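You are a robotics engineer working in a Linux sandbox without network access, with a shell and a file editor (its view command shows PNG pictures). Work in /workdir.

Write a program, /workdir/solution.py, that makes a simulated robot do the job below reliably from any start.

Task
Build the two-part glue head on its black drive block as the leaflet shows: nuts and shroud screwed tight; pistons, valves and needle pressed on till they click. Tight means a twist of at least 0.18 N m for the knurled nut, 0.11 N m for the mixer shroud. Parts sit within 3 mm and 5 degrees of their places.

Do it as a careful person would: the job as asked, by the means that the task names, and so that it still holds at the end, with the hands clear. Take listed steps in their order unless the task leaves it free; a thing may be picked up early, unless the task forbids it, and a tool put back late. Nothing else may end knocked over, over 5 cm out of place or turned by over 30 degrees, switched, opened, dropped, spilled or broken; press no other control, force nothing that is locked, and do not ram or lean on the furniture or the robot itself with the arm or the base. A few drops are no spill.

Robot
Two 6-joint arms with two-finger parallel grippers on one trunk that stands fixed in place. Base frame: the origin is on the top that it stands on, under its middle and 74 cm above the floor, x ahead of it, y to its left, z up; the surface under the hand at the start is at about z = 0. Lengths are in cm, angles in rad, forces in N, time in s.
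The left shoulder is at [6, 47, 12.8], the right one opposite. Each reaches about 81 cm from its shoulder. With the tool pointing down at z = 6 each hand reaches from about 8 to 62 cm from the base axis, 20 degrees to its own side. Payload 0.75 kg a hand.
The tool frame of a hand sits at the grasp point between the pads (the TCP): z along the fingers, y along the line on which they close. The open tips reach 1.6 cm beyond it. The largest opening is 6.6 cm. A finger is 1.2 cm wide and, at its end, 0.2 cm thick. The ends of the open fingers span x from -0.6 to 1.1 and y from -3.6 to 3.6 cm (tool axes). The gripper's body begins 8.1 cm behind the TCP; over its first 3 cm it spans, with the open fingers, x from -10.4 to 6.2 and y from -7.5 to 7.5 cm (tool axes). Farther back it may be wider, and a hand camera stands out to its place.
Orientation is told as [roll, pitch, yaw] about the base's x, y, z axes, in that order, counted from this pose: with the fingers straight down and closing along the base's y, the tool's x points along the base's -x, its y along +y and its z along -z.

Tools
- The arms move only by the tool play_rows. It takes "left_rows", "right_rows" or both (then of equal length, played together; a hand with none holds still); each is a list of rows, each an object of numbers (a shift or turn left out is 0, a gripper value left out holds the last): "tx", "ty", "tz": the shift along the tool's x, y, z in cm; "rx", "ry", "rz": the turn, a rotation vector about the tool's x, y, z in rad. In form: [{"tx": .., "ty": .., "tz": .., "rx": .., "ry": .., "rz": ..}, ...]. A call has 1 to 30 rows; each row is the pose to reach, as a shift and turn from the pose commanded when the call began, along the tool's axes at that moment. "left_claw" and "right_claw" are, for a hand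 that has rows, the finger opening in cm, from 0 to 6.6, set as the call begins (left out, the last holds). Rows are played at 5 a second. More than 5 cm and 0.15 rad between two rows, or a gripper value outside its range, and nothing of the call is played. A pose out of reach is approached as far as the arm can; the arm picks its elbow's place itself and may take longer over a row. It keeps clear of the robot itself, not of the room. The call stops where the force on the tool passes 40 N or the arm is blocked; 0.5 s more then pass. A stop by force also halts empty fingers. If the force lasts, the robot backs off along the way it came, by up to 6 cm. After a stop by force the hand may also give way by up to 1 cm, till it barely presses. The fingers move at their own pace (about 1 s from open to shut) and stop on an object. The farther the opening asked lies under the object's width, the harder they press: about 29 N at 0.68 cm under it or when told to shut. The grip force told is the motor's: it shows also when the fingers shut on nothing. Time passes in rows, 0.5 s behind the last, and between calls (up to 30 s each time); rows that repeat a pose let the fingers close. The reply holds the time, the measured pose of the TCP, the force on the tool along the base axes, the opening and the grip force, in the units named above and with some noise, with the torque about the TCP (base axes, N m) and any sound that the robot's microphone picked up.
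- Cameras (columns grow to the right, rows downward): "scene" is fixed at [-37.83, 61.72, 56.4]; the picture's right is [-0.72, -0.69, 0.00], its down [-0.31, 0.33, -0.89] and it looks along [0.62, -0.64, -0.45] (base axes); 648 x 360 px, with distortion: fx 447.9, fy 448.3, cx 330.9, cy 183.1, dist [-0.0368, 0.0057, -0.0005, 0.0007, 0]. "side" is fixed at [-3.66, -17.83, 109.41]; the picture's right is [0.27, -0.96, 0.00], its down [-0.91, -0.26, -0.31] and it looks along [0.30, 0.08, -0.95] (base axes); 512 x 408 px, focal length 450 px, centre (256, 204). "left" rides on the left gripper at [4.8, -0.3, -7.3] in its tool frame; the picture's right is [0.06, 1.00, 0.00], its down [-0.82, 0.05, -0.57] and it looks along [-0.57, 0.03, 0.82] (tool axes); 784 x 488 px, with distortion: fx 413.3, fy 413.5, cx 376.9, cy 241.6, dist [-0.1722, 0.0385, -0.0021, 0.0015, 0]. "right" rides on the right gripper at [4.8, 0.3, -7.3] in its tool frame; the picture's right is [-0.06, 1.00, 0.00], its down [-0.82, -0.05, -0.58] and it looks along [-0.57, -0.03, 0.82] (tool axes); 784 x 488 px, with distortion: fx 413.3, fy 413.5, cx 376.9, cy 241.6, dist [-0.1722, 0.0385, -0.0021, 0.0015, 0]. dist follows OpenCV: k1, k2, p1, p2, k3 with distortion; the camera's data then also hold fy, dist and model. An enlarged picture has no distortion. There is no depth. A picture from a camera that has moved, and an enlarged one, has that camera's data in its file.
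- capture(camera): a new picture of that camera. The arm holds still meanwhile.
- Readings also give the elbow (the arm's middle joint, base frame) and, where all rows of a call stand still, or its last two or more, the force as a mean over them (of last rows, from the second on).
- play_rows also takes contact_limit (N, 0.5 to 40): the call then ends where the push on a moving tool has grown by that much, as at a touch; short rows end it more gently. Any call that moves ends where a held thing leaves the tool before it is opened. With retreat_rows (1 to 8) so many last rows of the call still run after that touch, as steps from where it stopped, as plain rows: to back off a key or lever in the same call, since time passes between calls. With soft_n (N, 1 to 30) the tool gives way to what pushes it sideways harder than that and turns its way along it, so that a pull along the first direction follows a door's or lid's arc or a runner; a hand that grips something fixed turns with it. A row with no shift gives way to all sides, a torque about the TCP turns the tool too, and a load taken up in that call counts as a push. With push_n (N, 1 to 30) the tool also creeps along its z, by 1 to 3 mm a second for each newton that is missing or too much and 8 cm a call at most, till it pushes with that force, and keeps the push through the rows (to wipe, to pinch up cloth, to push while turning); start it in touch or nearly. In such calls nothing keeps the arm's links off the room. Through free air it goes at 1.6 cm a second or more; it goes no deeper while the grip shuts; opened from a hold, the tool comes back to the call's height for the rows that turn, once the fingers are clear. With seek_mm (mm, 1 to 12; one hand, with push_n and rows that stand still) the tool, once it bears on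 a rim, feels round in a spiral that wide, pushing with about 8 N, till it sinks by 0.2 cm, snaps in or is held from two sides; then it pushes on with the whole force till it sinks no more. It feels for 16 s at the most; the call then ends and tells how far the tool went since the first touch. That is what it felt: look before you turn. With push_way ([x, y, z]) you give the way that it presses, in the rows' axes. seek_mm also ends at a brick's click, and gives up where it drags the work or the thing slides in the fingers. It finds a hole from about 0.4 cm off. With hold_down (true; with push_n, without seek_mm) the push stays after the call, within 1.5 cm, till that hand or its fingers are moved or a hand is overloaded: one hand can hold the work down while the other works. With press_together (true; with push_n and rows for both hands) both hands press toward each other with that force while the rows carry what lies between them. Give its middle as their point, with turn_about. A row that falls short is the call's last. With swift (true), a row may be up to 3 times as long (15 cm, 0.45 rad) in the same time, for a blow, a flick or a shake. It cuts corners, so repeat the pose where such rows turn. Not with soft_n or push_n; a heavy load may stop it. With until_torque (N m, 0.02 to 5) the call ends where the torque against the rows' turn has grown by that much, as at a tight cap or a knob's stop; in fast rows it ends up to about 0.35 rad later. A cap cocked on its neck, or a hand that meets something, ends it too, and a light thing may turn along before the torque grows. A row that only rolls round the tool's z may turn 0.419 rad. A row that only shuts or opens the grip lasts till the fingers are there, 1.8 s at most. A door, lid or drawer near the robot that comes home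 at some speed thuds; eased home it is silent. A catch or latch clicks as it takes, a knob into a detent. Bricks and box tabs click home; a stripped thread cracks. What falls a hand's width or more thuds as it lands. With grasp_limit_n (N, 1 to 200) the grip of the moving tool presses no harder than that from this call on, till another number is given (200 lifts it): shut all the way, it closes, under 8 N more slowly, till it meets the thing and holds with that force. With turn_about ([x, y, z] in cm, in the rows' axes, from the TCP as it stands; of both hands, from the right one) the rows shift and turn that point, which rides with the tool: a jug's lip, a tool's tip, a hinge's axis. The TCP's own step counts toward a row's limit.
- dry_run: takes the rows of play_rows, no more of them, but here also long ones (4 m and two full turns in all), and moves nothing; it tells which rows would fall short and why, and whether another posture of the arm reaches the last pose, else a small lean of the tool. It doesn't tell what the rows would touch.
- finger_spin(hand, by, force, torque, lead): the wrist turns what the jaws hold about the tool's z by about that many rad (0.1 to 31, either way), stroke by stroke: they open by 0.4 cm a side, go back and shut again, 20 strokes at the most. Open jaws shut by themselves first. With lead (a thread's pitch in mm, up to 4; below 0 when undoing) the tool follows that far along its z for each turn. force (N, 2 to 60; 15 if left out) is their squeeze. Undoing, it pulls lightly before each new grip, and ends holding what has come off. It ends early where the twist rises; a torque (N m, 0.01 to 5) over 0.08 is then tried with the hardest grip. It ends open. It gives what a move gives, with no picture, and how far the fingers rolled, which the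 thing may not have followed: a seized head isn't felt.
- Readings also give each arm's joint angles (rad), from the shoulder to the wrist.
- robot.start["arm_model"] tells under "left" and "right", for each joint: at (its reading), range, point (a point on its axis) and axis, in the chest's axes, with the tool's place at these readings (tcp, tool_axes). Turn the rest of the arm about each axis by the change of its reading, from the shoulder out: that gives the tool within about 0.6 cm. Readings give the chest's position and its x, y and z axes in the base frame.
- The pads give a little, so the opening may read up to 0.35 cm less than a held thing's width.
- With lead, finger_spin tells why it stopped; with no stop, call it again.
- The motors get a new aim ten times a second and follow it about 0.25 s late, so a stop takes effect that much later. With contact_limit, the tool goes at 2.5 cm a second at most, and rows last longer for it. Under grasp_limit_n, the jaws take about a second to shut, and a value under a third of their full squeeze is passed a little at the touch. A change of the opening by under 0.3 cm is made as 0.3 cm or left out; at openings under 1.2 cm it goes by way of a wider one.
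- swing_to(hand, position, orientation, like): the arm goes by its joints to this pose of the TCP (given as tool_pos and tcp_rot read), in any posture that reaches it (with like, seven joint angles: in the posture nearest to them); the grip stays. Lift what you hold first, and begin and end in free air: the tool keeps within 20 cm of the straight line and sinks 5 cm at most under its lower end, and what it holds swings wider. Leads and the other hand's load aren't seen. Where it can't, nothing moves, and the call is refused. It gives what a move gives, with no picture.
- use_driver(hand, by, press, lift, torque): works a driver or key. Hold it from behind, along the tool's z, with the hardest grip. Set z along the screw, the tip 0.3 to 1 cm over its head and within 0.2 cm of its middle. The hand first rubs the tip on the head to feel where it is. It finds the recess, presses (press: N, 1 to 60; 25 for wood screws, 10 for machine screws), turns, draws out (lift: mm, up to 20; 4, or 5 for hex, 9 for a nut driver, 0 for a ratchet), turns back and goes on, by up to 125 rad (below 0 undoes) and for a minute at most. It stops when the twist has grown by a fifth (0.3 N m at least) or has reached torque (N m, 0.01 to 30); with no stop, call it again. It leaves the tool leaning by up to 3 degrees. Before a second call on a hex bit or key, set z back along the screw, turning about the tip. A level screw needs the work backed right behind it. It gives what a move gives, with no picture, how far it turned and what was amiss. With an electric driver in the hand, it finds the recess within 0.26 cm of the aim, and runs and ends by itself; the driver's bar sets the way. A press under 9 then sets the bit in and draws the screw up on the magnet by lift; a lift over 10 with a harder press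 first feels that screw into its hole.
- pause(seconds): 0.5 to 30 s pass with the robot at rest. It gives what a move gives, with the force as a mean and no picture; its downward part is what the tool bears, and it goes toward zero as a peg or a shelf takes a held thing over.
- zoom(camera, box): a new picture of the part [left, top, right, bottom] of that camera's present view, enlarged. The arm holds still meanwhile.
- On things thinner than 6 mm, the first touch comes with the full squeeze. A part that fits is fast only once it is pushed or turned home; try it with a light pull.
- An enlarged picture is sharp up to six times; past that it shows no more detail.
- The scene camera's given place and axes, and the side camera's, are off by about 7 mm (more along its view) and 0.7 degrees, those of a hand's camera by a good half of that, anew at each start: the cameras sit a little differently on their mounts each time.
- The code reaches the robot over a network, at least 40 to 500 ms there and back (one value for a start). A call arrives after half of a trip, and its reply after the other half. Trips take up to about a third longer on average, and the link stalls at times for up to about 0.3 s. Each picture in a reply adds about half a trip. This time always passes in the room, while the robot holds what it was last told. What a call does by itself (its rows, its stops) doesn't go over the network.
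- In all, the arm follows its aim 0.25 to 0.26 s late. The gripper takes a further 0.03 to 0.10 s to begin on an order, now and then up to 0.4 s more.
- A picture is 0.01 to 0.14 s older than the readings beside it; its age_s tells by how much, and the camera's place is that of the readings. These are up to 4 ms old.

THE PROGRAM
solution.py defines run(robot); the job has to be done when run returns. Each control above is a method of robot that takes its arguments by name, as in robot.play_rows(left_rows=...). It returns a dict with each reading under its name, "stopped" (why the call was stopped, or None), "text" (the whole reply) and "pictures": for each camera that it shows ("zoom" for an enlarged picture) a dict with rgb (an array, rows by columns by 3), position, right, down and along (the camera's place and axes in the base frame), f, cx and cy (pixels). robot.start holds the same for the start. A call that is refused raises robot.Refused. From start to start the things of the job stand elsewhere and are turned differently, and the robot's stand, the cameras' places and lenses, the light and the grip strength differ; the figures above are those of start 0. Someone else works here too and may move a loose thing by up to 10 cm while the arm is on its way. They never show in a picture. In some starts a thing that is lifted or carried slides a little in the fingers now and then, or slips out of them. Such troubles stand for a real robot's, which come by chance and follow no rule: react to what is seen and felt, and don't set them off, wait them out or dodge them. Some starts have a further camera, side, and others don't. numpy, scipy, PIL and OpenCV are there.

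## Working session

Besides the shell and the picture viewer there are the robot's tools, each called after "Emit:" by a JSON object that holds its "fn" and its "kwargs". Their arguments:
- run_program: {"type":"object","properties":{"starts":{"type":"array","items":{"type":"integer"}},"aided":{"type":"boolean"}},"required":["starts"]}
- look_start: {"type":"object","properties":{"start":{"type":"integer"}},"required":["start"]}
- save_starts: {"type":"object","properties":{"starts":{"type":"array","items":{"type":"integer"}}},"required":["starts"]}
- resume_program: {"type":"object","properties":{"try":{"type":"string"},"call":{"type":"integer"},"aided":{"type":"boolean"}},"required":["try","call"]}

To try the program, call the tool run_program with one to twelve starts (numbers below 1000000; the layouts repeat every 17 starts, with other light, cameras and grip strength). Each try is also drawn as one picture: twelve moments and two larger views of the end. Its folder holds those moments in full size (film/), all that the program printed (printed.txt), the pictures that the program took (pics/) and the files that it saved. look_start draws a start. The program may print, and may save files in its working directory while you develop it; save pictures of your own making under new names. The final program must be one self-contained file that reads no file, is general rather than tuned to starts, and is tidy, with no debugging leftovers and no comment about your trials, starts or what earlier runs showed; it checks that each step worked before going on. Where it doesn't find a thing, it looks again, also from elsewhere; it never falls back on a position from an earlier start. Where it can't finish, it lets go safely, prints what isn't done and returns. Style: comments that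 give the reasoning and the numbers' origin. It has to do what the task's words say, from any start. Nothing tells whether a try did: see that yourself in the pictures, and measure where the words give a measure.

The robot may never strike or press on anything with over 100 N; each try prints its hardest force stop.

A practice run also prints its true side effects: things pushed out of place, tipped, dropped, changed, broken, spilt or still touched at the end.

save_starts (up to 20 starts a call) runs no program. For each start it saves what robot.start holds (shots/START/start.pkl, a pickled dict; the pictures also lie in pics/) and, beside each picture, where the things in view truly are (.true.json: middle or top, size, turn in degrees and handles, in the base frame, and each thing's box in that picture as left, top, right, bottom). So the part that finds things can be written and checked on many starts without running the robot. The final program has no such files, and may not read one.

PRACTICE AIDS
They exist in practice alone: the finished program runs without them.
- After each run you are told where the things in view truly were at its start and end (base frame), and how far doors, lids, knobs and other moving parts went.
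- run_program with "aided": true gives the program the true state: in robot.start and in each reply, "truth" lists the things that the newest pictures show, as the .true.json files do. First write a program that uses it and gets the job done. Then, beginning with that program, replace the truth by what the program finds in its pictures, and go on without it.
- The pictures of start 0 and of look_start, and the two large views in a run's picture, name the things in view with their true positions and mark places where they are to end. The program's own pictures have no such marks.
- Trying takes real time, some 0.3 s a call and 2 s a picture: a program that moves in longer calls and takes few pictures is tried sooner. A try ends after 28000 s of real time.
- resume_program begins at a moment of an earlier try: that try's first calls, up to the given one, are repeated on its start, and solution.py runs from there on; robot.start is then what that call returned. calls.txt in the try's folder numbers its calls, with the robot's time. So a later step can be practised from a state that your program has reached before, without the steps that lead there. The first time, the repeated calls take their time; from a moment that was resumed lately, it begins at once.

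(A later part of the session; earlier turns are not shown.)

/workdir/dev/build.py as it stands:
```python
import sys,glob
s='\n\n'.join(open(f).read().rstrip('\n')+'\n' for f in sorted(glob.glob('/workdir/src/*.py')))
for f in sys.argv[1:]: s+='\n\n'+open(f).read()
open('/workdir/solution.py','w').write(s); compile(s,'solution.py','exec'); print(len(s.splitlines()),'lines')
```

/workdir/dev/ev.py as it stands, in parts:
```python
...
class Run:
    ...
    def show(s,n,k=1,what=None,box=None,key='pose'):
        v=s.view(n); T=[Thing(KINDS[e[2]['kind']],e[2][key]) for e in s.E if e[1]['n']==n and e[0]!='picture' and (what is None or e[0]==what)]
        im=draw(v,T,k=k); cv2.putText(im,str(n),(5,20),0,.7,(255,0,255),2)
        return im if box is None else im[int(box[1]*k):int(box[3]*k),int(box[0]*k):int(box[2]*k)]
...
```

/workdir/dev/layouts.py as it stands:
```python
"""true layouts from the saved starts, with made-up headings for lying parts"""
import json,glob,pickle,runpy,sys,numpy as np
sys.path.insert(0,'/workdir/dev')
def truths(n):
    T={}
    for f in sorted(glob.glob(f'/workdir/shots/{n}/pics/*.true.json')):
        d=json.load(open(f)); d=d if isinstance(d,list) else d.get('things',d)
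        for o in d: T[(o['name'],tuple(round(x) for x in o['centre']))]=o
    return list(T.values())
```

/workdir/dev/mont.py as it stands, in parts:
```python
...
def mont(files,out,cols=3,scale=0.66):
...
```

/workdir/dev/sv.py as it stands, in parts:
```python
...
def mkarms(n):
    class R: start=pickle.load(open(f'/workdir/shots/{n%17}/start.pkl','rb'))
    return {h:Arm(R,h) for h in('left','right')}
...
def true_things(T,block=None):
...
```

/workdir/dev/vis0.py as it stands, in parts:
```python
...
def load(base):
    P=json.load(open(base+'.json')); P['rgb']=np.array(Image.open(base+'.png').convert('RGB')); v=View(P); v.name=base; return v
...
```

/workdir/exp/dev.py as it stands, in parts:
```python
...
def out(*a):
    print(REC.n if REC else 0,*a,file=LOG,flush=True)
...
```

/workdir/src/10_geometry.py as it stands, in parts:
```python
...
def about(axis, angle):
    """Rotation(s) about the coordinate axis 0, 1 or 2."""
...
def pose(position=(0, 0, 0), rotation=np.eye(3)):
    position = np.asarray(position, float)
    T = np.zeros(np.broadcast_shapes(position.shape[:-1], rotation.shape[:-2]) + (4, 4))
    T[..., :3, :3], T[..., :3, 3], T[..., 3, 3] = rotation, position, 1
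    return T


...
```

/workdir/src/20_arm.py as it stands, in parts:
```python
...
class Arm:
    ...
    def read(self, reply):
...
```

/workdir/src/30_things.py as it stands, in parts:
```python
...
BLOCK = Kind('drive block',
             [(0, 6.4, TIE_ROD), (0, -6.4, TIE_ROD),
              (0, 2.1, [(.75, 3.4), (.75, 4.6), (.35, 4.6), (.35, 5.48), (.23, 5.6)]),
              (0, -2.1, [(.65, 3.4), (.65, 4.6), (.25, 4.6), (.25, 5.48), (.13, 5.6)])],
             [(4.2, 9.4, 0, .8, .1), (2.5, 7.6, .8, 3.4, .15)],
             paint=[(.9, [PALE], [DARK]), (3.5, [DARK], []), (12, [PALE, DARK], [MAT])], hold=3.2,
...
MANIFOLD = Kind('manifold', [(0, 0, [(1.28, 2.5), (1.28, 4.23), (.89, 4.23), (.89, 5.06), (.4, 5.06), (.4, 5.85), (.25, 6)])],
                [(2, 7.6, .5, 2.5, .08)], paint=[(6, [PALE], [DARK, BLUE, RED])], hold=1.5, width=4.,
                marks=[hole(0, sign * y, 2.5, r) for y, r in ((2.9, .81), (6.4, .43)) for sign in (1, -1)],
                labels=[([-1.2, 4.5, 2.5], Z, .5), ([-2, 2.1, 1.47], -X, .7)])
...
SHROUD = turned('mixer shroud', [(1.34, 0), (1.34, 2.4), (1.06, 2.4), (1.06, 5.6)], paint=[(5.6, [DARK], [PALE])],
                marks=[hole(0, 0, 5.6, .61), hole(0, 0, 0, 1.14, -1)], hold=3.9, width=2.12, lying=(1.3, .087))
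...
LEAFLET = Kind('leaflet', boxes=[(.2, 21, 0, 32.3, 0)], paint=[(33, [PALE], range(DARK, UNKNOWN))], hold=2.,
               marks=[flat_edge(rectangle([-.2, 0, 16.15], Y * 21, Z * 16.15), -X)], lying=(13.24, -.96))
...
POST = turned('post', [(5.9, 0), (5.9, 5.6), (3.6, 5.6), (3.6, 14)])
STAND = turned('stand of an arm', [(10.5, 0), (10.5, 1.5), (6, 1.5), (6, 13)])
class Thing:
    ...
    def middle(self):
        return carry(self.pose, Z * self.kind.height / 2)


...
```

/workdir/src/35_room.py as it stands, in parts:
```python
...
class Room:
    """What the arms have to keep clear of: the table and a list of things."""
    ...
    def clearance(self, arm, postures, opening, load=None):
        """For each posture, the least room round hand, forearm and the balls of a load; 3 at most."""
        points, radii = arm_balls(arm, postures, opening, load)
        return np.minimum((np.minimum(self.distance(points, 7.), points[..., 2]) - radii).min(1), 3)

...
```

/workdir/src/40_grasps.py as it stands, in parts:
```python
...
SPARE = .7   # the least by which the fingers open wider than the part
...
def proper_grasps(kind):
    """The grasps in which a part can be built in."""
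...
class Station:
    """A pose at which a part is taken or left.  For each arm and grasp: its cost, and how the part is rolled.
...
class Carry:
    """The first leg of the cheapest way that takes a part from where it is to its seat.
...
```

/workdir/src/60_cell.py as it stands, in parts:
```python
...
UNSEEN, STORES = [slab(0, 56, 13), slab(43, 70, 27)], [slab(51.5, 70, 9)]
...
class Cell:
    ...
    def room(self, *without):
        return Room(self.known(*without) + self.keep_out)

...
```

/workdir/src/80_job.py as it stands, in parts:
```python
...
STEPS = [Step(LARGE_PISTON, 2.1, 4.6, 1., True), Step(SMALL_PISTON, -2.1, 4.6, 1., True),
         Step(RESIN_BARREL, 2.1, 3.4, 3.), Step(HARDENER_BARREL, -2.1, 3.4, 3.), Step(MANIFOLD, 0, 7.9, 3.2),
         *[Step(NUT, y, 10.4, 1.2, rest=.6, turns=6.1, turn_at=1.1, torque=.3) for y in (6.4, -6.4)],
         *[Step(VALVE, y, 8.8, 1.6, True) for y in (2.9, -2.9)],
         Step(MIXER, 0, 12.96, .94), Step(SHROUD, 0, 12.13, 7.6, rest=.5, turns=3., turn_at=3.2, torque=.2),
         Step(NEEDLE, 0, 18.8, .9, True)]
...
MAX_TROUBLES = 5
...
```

```bash
cd /workdir && cat > dev/ed.py <<'E'
def sub(f,a,b):
    f='/workdir/'+(f if '/' in f else [x for x in __import__('os').listdir('/workdir/src') if f in x][0].join(['src/','']))
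    s=open(f).read(); assert s.count(a)==1,(f,a,s.count(a)); open(f,'w').write(s.replace(a,b))
E
cd dev && python3 - <<'E'
from ed import sub
sub('20_arm',"pose([4.77, .28 * self.chain.mirror, -7.32]","pose([4.79, .28 * self.chain.mirror, -7.31]")
sub('20_arm',"about(1, -.612)","about(1, -.613)")
sub('20_arm',"for left in (.35, .12, .04, 0, 0):","for left in (.35, .12, .04, 0, 0, 0, 0):")
sub('30_things',"hold=2.3, width=1.5, lying=(.73, -.038))","hold=2.4, width=1.5, lying=(.73, -.038),\n               fussy=14.)")
sub('40_grasps',"        clear = np.min([room.clearance(arm, level, openings[good]) for level in q], axis=0)",
"""        clear = np.min([room.clearance(arm, level, openings[good]) for level in q]
                       + [room.clearance(arm, q[0], openings[good] - SPARE)], axis=0)""")
E
cat > ../exp/v1.py <<'E'
_S=list(STEPS); STEPS[:]=[_S[4],_S[7],_S[8]]; MAX_TROUBLES=1
E
python3 - <<'E'
from ed import sub
sub('80_job',"self.parts[STEPS[4]]","next(thing for thing in cell.things if thing.kind is MANIFOLD)")
E
cat > plantest.py <<'E'
"""plans the whole job offline from the survey of a run: plantest.py RUN..."""
from ev import *
def desc(c):
    G=c.grasp; lean=np.degrees(np.arccos(-G.pose[2,2]))*np.sign(G.pose[2,0]+1e-9)
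    return '%s%d%s(%.1f,%.1f)%s'%(c.arm.side[0].upper(),round(lean),'*' if G.makeshift else '',*c.c,'' if c.to_seat else '>' if c.goal[2,2]>.7 else '~') if np.isfinite(c.cost) else 'FAIL'
from layouts import truths
def world(n,rng=None):
    b=pickle.load(open('/workdir/dev/blocks.pkl','rb'))[n]; B=np.array([min((14.5,19.5,24.5),key=lambda x:abs(x-b[0])),np.clip(b[1],-8,7),0])
    T=true_things(truths(n))
    for t in T:
        t.margin=1. if t.kind is LEAFLET else .25
        if t.kind is SHROUD: t.pose=pose(t.middle,about(2,np.random.default_rng(n).random()*6.28))@pose(-t.middle)@t.pose
    return pose(B),[Thing(BLOCK,pose(B)),Thing(POST,pose())]+[Thing(STAND,pose([6,y,0])) for y in(47,-47)]+STORES+T
if __name__=='__main__':
  only=sys.argv[1]
  for n in map(int,sys.argv[2:]):
    arms=list(mkarms(n).values()); B,things=world(n); out=[]; t0=time.time(); P={}
    for s in STEPS: P[s]=max((t for t in things if t.kind is s.kind and t not in P.values()),key=lambda t:t.middle[1])
    fixed=[t for t in things if t not in P.values()]
    for i,s in enumerate(STEPS):
        p=P[s]; built=[Thing(o.kind,B@o.seat) for o in STEPS[:i]]
        then,bare=(Station(arms,Room(t),proper_grasps(s.kind),s.kind,p.pose).costs.min() for t in(fixed+built,fixed))
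        if i and then>min(bare+3,8):
            now=[t for t in things if t is not p]; c=Carry(arms,Room(now),s.kind,p.pose,B@s.seat,s.entry+1.3,Room(now+built)); out.append('EARLY '+s.kind.name.split()[-1][:4]+':'+desc(c))
            if np.isfinite(c.cost): p.pose=c.goal
    for s in STEPS:
        p=P[s]; txt=s.kind.name.split()[-1][:4]+':'; room=Room([t for t in things if t is not p])
        if only!='all' and not any(o in s.kind.name for o in only.split(',')): p.pose=B@s.seat; continue
        for k in range(5):
            c=Carry(arms,room,s.kind,p.pose,B@s.seat,s.entry+1.3); txt+=desc(c); p.pose=c.goal
            if c.to_seat or not np.isfinite(c.cost): break
        p.pose=B@s.seat; out.append(txt)
    print(n,'%.0fs'%(time.time()-t0),' '.join(out),flush=True)
E
export OMP_NUM_THREADS=1; python3 build.py ../exp/dev.py; (python3 plantest.py valve 0 1 2 3 4 5 6 7 8 > /tmp/f1 & python3 plantest.py valve 9 10 11 12 13 14 15 16 >/tmp/f2; wait; cat /tmp/f1 /tmp/f2)
```

```text
1779 lines
0 12s EARLY tube:R0(0.7,0.2)> valv:L35(2.7,0.3)>L0(0.2,0.9) valv:R-112(1.6,1.6)~R35(2.0,0.3)>R0(0.2,0.9)
1 13s valv:L-142*(1.3,1.1)~L45(1.9,0.3)>L0(0.2,0.9) valv:R35(2.1,0.5)>L0(0.4,0.9)
2 11s EARLY valv:L70*(1.7,1.7)~ valv:L35(2.0,0.3)>L0(0.2,0.9) valv:R35(2.1,0.3)>R0(0.2,1.4)
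3 11s EARLY tube:R0(0.8,0.2)> valv:R35(2.2,0.3)>R0(0.2,0.9) valv:R45(6.6,0.4)>R0(0.2,0.9)
4 11s valv:R35(2.1,0.3)>R0(0.2,0.9) valv:R90(1.1,1.1)~R35(2.0,0.3)>R0(0.2,0.9)
5 13s valv:R-106*(1.8,1.0)~L35(2.1,0.3)>L0(0.2,0.9) valv:R35(2.1,0.4)>L0(0.4,0.9)
6 9s valv:R45(5.3,0.4)>R0(0.2,0.9) valv:R45(2.0,0.4)>R0(0.2,0.9)
7 7s valv:R45(2.0,0.7)>L0(0.2,0.9) valv:R35(2.0,0.3)>R0(0.2,1.4)
8 12s valv:L90(1.1,1.1)~L35(2.0,0.3)>L0(0.2,0.9) valv:L-55(6.2,2.6)>R0(0.2,0.9)
9 10s valv:R90(1.0,1.1)~R35(2.0,0.5)>L0(0.2,1.0) valv:R35(2.0,0.3)>R0(0.2,1.1)
10 9s valv:L45(5.3,0.3)>L0(0.2,0.9) valv:R35(2.0,0.4)>L0(0.2,0.9)
11 18s valv:L90*(1.2,1.1)~L35(2.0,0.3)>L0(0.2,1.4) valv:R-97*(1.0,1.0)~R35(2.0,0.3)>R0(0.2,0.9)
12 6s valv:L45(1.9,0.3)>L0(0.2,0.9) valv:R35(2.0,0.3)>R0(0.2,1.2)
13 14s EARLY valv:FAIL valv:FAIL valv:R-140(2.5,2.1)~R45(2.2,0.3)>R0(0.2,0.9)
14 15s EARLY need:R-119*(3.0,1.4)~ valv:R68(3.0,17.5) valv:R35(2.0,0.3)>R12(0.3,4.3)
15 14s valv:R-68(4.7,3.8)>R0(0.2,0.9) valv:L35(2.0,0.5)>R0(0.4,0.9)
16 10s valv:R90(1.0,1.1)~R35(2.0,0.3)>R0(0.2,0.9) valv:R45(3.3,0.4)>R0(0.2,0.9)
```

```bash
cd /workdir && python3 dev/build.py exp/dev.py exp/v1.py
```

```text
1782 lines
```

Emit:
{"fn": "run_program", "kwargs": {"starts": [4,7,12], "aided": true}}

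```text
start 4: the program ran to its end; ended at 172 s after 87 calls; force stops 0; side effects: none; picture: runs/025_start4/film.png
truly, at the start (base frame, cm): resin barrel middle [14.7, 23.2, 2.5], turned -98.0 degrees; hardener barrel middle [35.7, -9.9, 2.5], turned -3.0 degrees; manifold middle [36.4, 20.8, 3.0], turned 93.0 degrees; mixer tube middle [13.2, -3.6, 3.4], turned -24.0 degrees; large piston middle [15.8, -10.7, 0.9], turned -21.0 degrees; small piston middle [36.9, 4.9, 0.9], turned -120.0 degrees; knurled nut middle [23.9, 21.2, 1.1], turned 89.0 degrees; check valve middle [32.2, -4.3, 0.7], turned 101.0 degrees; knurled nut middle [5.3, -13.4, 1.1], turned 160.0 degrees; check valve middle [44.8, -30.6, 0.7], turned 162.0 degrees; mixer shroud middle [27.5, -37.4, 1.4], turned 2.0 degrees; dosing needle middle [39.5, -31.5, 0.6], turned -131.0 degrees; peg board middle [35.0, -24.5, 0.9], turned -90.0 degrees; leaflet middle [53.7, -2.7, 13.3], turned -85.0 degrees
truly, at the end (base frame, cm): resin barrel middle [14.7, 23.2, 2.5], turned -98.0 degrees; hardener barrel middle [35.7, -9.9, 2.5], turned -3.0 degrees; manifold middle [36.4, 20.8, 3.0], turned 93.0 degrees; mixer tube middle [13.2, -3.6, 3.4], turned -24.0 degrees; large piston middle [15.8, -10.7, 0.9], turned -21.0 degrees; small piston middle [36.9, 4.9, 0.9], turned -120.0 degrees; knurled nut middle [23.9, 21.2, 1.1], turned 89.0 degrees; check valve middle [33.0, -3.7, 0.8], turned -176.0 degrees; knurled nut middle [5.3, -13.4, 1.1], turned 160.0 degrees; check valve middle [44.8, -30.6, 0.7], turned 162.0 degrees; mixer shroud middle [27.5, -37.4, 1.4], turned 2.0 degrees; dosing needle middle [39.5, -31.5, 0.6], turned -131.0 degrees; peg board middle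 [35.0, -24.5, 0.9], turned -90.0 degrees; push fitting middle [57.1, -45.3, 1.8], turned -94.0 degrees; push fitting middle [57.1, -50.3, 1.8], turned -89.0 degrees; push fitting middle [57.1, -55.4, 1.8], turned -92.0 degrees
Stopped: check valve: it is not where it was.
Not done: manifold, check valve, check valve
done 0 calls 87 cpu 35 84:it is not seen in the finger|86:it is not where it was

start 7: the program ran to its end; ended at 305 s after 179 calls; force stops 0; side effects: none; picture: runs/025_start7/film.png
truly, at the start (base frame, cm): resin barrel middle [27.4, 24.4, 2.5], turned -67.0 degrees; hardener barrel middle [42.4, -27.3, 2.5], turned 55.0 degrees; manifold middle [25.8, 12.2, 3.0], turned 104.0 degrees; mixer tube middle [22.7, -11.6, 3.4], turned -126.0 degrees; large piston middle [21.3, 35.4, 0.9], turned -171.0 degrees; small piston middle [10.9, 11.8, 0.9], turned -35.0 degrees; knurled nut middle [6.1, 26.6, 1.1], turned 77.0 degrees; check valve middle [28.2, 0.5, 0.7], turned 102.0 degrees; knurled nut middle [35.9, -24.9, 1.1], turned -14.0 degrees; check valve middle [22.6, -38.5, 0.7], turned 124.0 degrees; mixer shroud middle [23.1, -28.1, 1.4], turned 170.0 degrees; dosing needle middle [7.2, -31.1, 0.6], turned 61.0 degrees; leaflet middle [50.4, 1.3, 13.3], turned -96.0 degrees; peg board middle [30.0, -19.5, 0.9], turned -90.0 degrees
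truly, at the end (base frame, cm): resin barrel middle [27.4, 24.4, 2.5], turned -67.0 degrees; hardener barrel middle [42.4, -27.3, 2.5], turned 55.0 degrees; manifold middle [19.5, 2.0, 10.9], turned -90.0 degrees; mixer tube middle [22.7, -11.6, 3.4], turned -126.0 degrees; large piston middle [21.3, 35.4, 0.9], turned -171.0 degrees; small piston middle [10.9, 11.8, 0.9], turned -35.0 degrees; knurled nut middle [6.1, 26.6, 1.1], turned 77.0 degrees; check valve middle [19.5, 4.9, 10.7], turned -109.0 degrees; knurled nut middle [35.9, -24.9, 1.1], turned -14.0 degrees; check valve middle [19.5, -0.8, 10.7], turned 57.0 degrees; mixer shroud middle [23.1, -28.1, 1.4], turned 170.0 degrees; dosing needle middle [7.2, -31.1, 0.6], turned 61.0 degrees; push fitting middle [52.1, -40.3, 1.8], turned -94.0 degrees; push fitting middle [52.1, -45.3, 1.8], turned -89.0 degrees; push fitting middle [52.1, -50.4, 1.8], turned -92.0 degrees; peg board middle [30.0, -19.5, 0.9], turned -90.0 degrees
done 3 calls 179 cpu 34

start 12: the program ran to its end; ended at 278 s after 151 calls; force stops 0; side effects: none; picture: runs/025_start12/film.png
truly, at the start (base frame, cm): resin barrel middle [33.2, 22.5, 2.5], turned -103.0 degrees; hardener barrel middle [0.1, -22.1, 2.5], turned 147.0 degrees; manifold middle [24.5, 27.6, 3.0], turned -98.0 degrees; mixer tube middle [35.5, 5.6, 3.4], turned 52.0 degrees; large piston middle [35.4, 15.2, 0.9], turned 18.0 degrees; small piston middle [10.5, -8.8, 0.9], turned -90.0 degrees; knurled nut middle [14.9, 17.5, 1.1], turned 117.0 degrees; check valve middle [31.7, -6.2, 0.7], turned -122.0 degrees; knurled nut middle [7.6, -13.3, 1.1], turned -65.0 degrees; check valve middle [11.8, -22.9, 0.7], turned -151.0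 degrees; mixer shroud middle [22.1, -35.3, 1.4], turned -85.0 degrees; dosing needle middle [16.3, -15.3, 0.6], turned -31.0 degrees; peg board middle [30.0, -19.5, 0.9], turned -90.0 degrees; leaflet middle [50.0, 14.3, 13.3], turned -89.0 degrees; push fitting middle [52.1, -40.3, 1.8], turned -94.0 degrees; push fitting middle [55.8, -39.8, 1.8], turned -85.0 degrees
truly, at the end (base frame, cm): resin barrel middle [33.2, 22.5, 2.5], turned -103.0 degrees; hardener barrel middle [0.1, -22.1, 2.5], turned 147.0 degrees; manifold middle [19.5, 2.0, 10.9], turned -90.0 degrees; mixer tube middle [35.5, 5.6, 3.4], turned 52.0 degrees; large piston middle [35.4, 15.2, 0.9], turned 18.0 degrees; small piston middle [10.5, -8.8, 0.9], turned -90.0 degrees; knurled nut middle [14.9, 17.5, 1.1], turned 117.0 degrees; check valve middle [27.3, 27.0, 0.8], turned 100.0 degrees; knurled nut middle [7.6, -13.3, 1.1], turned -65.0 degrees; check valve middle [11.8, -22.9, 0.7], turned -151.0 degrees; mixer shroud middle [22.1, -35.3, 1.4], turned -85.0 degrees; dosing needle middle [16.3, -15.3, 0.6], turned -31.0 degrees; push fitting middle [52.1, -40.3, 1.8], turned -94.0 degrees; push fitting middle [52.1, -45.3, 1.8], turned -89.0 degrees; push fitting middle [52.1, -50.4, 1.8], turned -92.0 degrees; spare fitting bin middle [54.0, -45.0, 3.5], turned -88.0 degrees
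Stopped: check valve: it is not where it was.
Not done: check valve, check valve
done 1 calls 151 cpu 33 136:it did not go home|140:it is not seen in the finger|144:it is not seen in the finger|148:it is not seen in the finger|150:it is not where it was
```

```bash
cd /workdir; for n in 4 7 12; do echo == $n; sed -n '/DONE manifold/,$p' runs/025_start$n/log.txt | cut -c1-130 | head -50; done
```

```text
== 4
== 7
94 DONE manifold 171.2
94 PLAN check valve [29.09  0.44  0.66] right lean 45  cost 10.3 (2.8 0.6) ('stand', array([32.5,  0. ]))
97   before q 0.74 a 66 [ 0.06 -0.11 -0.04] [ 0.  -0.4  4.3] err [-0.05 -0.01 -0.08] tilt 89/88 
101   gripped 1.36 [ 0.04 -0.01  0.13] F [-4.7 -6.3  1.5]
104   in hand q 0.59 a 62 [ 0.02 -0.02  0.05] [ 0.1 -0.7  0.1] err [ 0.01  0.1  -0.13] tilt 0/1 
111 PLAN check valve [32.5  0.   1.4] left lean 0  cost 1.7 (0.2 0.9) seat
114   before q 0.59 a 60 [0.01 0.   0.04] [ 0. -0.  0.] err [-0.02  0.04 -0.06] tilt 0/0 
120   gripped 1.38 [ 0.07 -0.06 -0.11] F [ 3.2 -3.7  5.3]
123   in hand q 0.69 a 72 [-0.03  0.05  0.07] [ 0.7 -0.4  0. ] err [-0.04 -0.06 -0.11] tilt 1/1 
123   anchor q 0.43 a 119 [-0.02  0.01  0.01] [ 0.2 -0.   0.1] err [-0.03  0.03 -0.11] tilt 0/0 
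130     entry [-0.03 -0.03  1.43] [0.1 0.4] F [0. 1. 2.] 1.38 
131     down [ 0.06 -0.07  1.22] [-0.1 -0.3] F [  4. -13.   5.] 1.38 
132     press 8 [ 0.06 -0.05  0.99] [ 0.1 -0.4] F [-0. -0.  8.] 1.38 
133     press 12 [ 0.07 -0.04  0.86] [-0.  -0.3] F [ 2. -4. 14.] 1.38 
134    ! heard: snap
134     press 16 [ 0.07 -0.02  0.38] [ 0.2 -0.2] F [ 0.  0. 14.] 1.38 CLICK
137 DONE check valve 242.1
137 PLAN check valve [ 23.19 -38.46   0.56] right lean 45  cost 10.7 (3.3 0.3) ('stand', array([ 20.5, -36. ]))
140   before q 0.72 a 64 [ 0.12 -0.07  0.08] [-0.   2.5  3.7] err [-0.   -0.02 -0.07] tilt 88/88 
145   gripped 1.36 [0.11 0.1  0.03] F [-1.3  0.3  2.5]
148   in hand q 0.64 a 62 [ 0.07 -0.11  0.03] [-0.6 -0.6 -0.6] err [ 0.01  0.05 -0.1 ] tilt 1/1 
154 PLAN check valve [ 20.5 -36.    1.4] right lean 0  cost 1.9 (0.2 1.1) seat
156   before q 0.67 a 57 [0.03 0.04 0.01] [ 0. -0. -0.] err [ 0.01  0.11 -0.09] tilt 0/0 
160   gripped 1.38 [-0.08 -0.07  0.04] F [-2.   0.1  2.7]
163   in hand q 0.76 a 73 [0.01 0.02 0.07] [ 0.4 -0.6  0. ] err [ 0.01 -0.01 -0.07] tilt 1/1 
163   anchor q 0.62 a 110 [ 0.01 -0.    0.08] [-0.  0. -0.] err [-0.01  0.05 -0.14] tilt 0/0 
171     entry [-0.01  0.06  2.03] [-1.2  0.3] F [ -4. -13.  -4.] 1.38 
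172     down [-0.    0.08  1.47] [ 0.9 -0.3] F [ 4. 12.  5.] 1.38 
173     shove [-0.04 -0.01  0.93] [ 0.3 -0.1] F [-2. -4.  6.] 1.38 
174     press 8 [-0.04  0.01  0.81] [ 0.4 -0.1] F [ 3.  5. 16.] 1.38 
175    ! heard: snap
175     press 12 [ 0.   -0.01  0.41] [-0.  -0.1] F [ 2.  3. 15.] 1.38 CLICK
178 DONE check valve 300.8
== 12
94 DONE manifold 188.2
94 PLAN check valve [31.47 -6.18  0.68] left lean 45  cost 9.7 (2.5 0.3) ('stand', array([23.5, 30. ]))
96   before q 0.77 a 69 [0.01 0.13 0.01] [-0.  -0.6 -3.7] err [ 0.    0.05 -0.01] tilt 88/88 
101   gripped 1.36 [ 0.02 -0.05  0.03] F [-4.   6.3  1.4]
104   in hand q 0.63 a 69 [-0.    0.05  0.05] [ 0.  -0.2  0. ] err [-0.06 -0.15 -0.03] tilt 0/1 
111 PLAN check valve [23.5 30.   1.4] left lean 0  cost 1.7 (0.2 0.9) seat
113   before q 0.66 a 60 [0.01 0.15 0.04] [0. 0. 0.] err [-0.1  -0.12 -0.06] tilt 0/0 
117   gripped 1.39 [0.05 0.1  0.02] F [-1.   1.3  2.2]
120   in hand q 0.73 a 78 [-0.01  0.11  0.03] [ 3.2 -0.5  0. ] err [-0.01  0.01 -0.1 ] tilt 3/3 
120   anchor q 0.51 a 120 [ 0.01 -0.06  0.09] [ 0.1 -0.1  0. ] err [ 0.    0.01 -0.19] tilt 0/0 
128     entry [-0.1  -0.03  1.47] [0.3 0.3] F [ 1. -2.  3.] 1.39 
129     down [-0.03 -0.07  1.38] [ 0.1 -0.1] F [ 1. -8.  6.] 1.39 
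130     shove [-0.08  0.    1.17] [ 0.2 -0.1] F [ 0. -1.  6.] 1.39 
131     press 8 [-0.07  0.04  1.05] [ 0.4 -0.1] F [ 0. -6.  8.] 1.39 
132     press 12 [-0.19  0.05  0.92] [0.4 0.2] F [-0. -2. 14.] 1.36 
133     press 16 [-0.17  0.1   0.77] [0.4 0.1] F [ 1. -6. 19.] 1.36 
134     press 20 [-0.16  0.11  0.68] [0.4 0.1] F [ 1. -6. 24.] 1.36 
135     press 24 [-0.13  0.17  0.29] [0.6 0. ] F [-0. -6. 24.] 1.39 
136     press 28 [-0.13  0.34 -0.48] [1.2 0.3] F [ 2. -8. 25.] 1.26 
136 TROUBLE Trouble('it did not go home')
140   in hand q 0.25 a 47 [-0.27  0.03  0.08] [ -0.5 -16.1  -0.1] err [ 0.09 -0.25 -1.57] tilt 16/7 
140 TROUBLE Trouble('it is not seen in the fingers')
144   in hand q 0.16 a 70 [-0.19 -0.01  0.03] [-0.3 -8.7 -0.1] err [ 0.01 -0.07 -1.51] tilt 8/6 
144 TROUBLE Trouble('it is not seen in the fingers')
148   in hand q 0.17 a 70 [-0.15  0.04  0.28] [ 1.  -6.3  0. ] err [-0.06 -0.04 -1.73] tilt 7/7 
148 TROUBLE Trouble('it is not seen in the fingers')
148 PLAN check valve [23.51 30.15  1.44] left lean 0  cost 1.7 (0.2 0.9) seat
150   before q 0.00 a 61 [ 0.01 -0.09  0.  ] [0. 0. 0.] err [-3.58  3.01  0.64] tilt 0/88 
150 TROUBLE Lost('it is not where it was')
```

```bash
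cd /workdir/dev && sed -n '/surveyed/,$p' ../runs/025_start4/log.txt | cut -c1-150; python3 - <<'E'
from ev import *
for n in '024_start1','024_start3','025_start4','025_start7','025_start12':
    r=Run(n); print(n,[np.round(np.percentile([c[2][h+'_grip_force'] for c in r.calls if c[2].get(h+'_grip_force',0)>5] or [0],[10,50,90]),0) for h in('left','right')])
r=Run('025_start4'); ns=[e[1]['n'] for e in r.E if e[0] in('before','in hand')]; print(ns)
mont([r.show(n) for n in ns[:4]],'/tmp/a.png',2,.9)
E
```

```text
66 surveyed at 122.6 block [23.79 -2.96] cpu 28
66 PLAN check valve [31.51 -4.19  0.7 ] right lean 90  cost 18.8 (1.1 1.1) ('lay', array([ 22.1, -27. ]))
68   before q 0.69 a 65 [ 0.05 -0.11  0.09] [ 0.  -1.2  3.8] err [-0.08 -0.01  0.1 ] tilt 88/88 
77   gripped 1.4 [ 0.83  0.13 -0.58] F [ 1.2 -3.  10.1]
80   in hand q 0.14 a 48 [-0.05 -0.05 -0.08] [-0.  -3.1  1.2] err [ 0.32 -0.66  0.18] tilt 91/88 
84   in hand q 0.19 a 48 [-0.2  -0.01 -0.06] [0.  2.6 0. ] err [-0.89 -0.3   0.09] tilt 86/88 
84 TROUBLE Trouble('it is not seen in the fingers')
84 PLAN check valve [31.41 -4.25  0.8 ] right lean 90  cost 18.6 (0.9 1.1) ('lay', array([ 22.1, -27. ]))
86   before q 0.09 a 65 [-0.28 -0.24  0.05] [ 0.  -0.6  3.4] err [-1.17 -0.39  0.04] tilt 88/88 
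86 TROUBLE Lost('it is not where it was')
024_start1 [array([32., 33., 33.]), array([33., 33., 33.])]
024_start3 [array([30., 31., 31.]), array([31., 31., 32.])]
025_start4 [array([0., 0., 0.]), array([33., 33., 33.])]
025_start7 [array([33., 33., 33.]), array([33., 33., 33.])]
025_start12 [array([30., 30., 30.]), array([0., 0., 0.])]
[68, 80, 84, 86]
```

View /tmp/a.png

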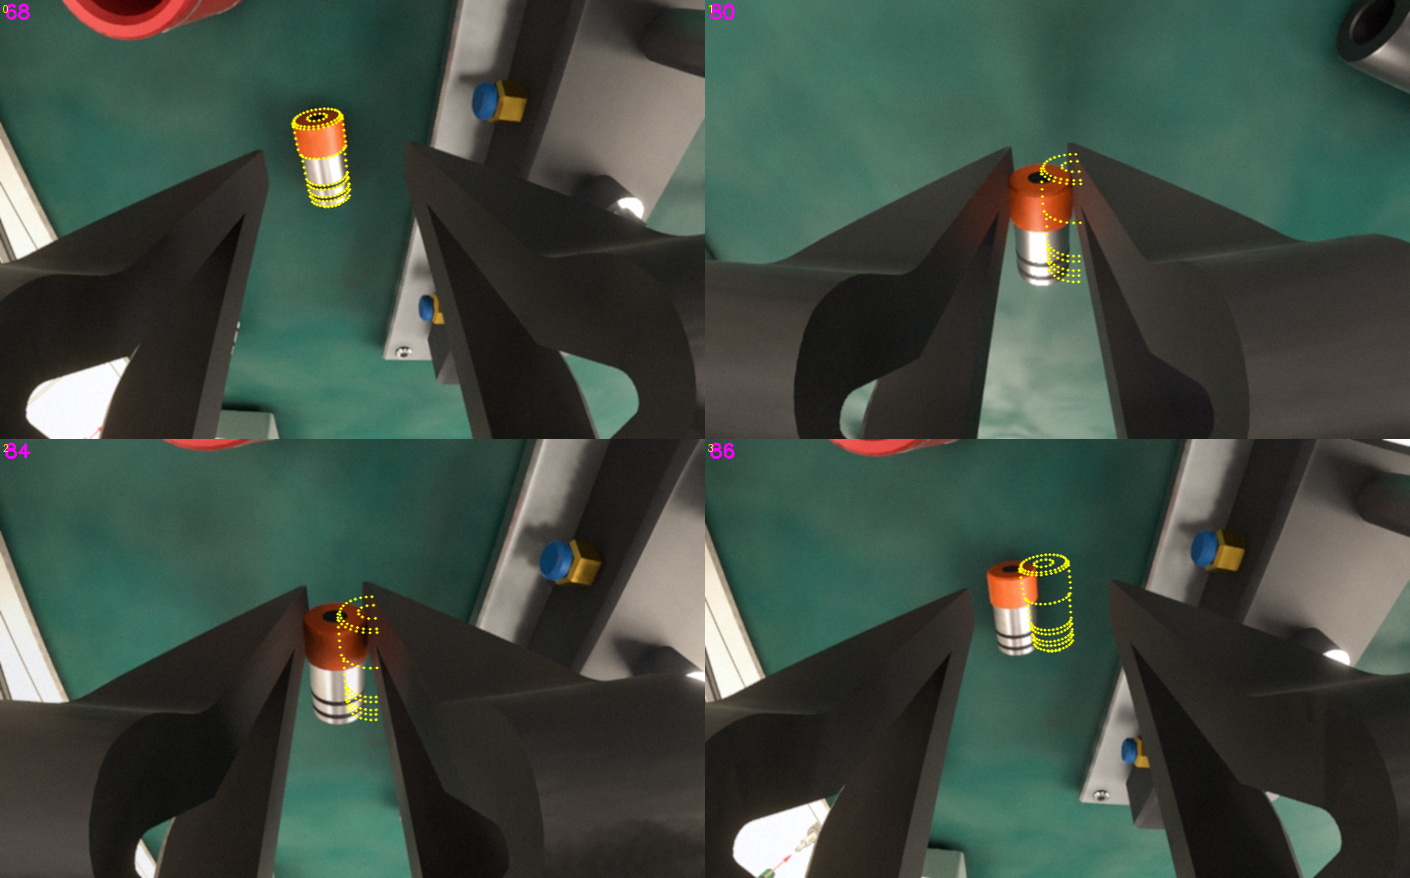

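```bash
cd /workdir; ls; wc -l src/*.py; cat dev/build.py
```

```text
dev
exp
pics
runs
shots
solution.py
src
start0
   17 src/00_head.py
  130 src/10_geometry.py
  200 src/20_arm.py
  195 src/30_things.py
  111 src/35_room.py
  160 src/40_grasps.py
  113 src/50_view.py
   60 src/55_fit.py
  133 src/56_find.py
   40 src/58_calibrate.py
  192 src/60_cell.py
  145 src/70_handling.py
   75 src/75_screwing.py
  119 src/80_job.py
 1690 total
import sys,glob
s='\n\n'.join(open(f).read().rstrip('\n')+'\n' for f in sorted(glob.glob('/workdir/src/*.py')))
for f in sys.argv[1:]: s+='\n\n'+open(f).read()
open('/workdir/solution.py','w').write(s); compile(s,'solution.py','exec'); print(len(s.splitlines()),'lines')
```

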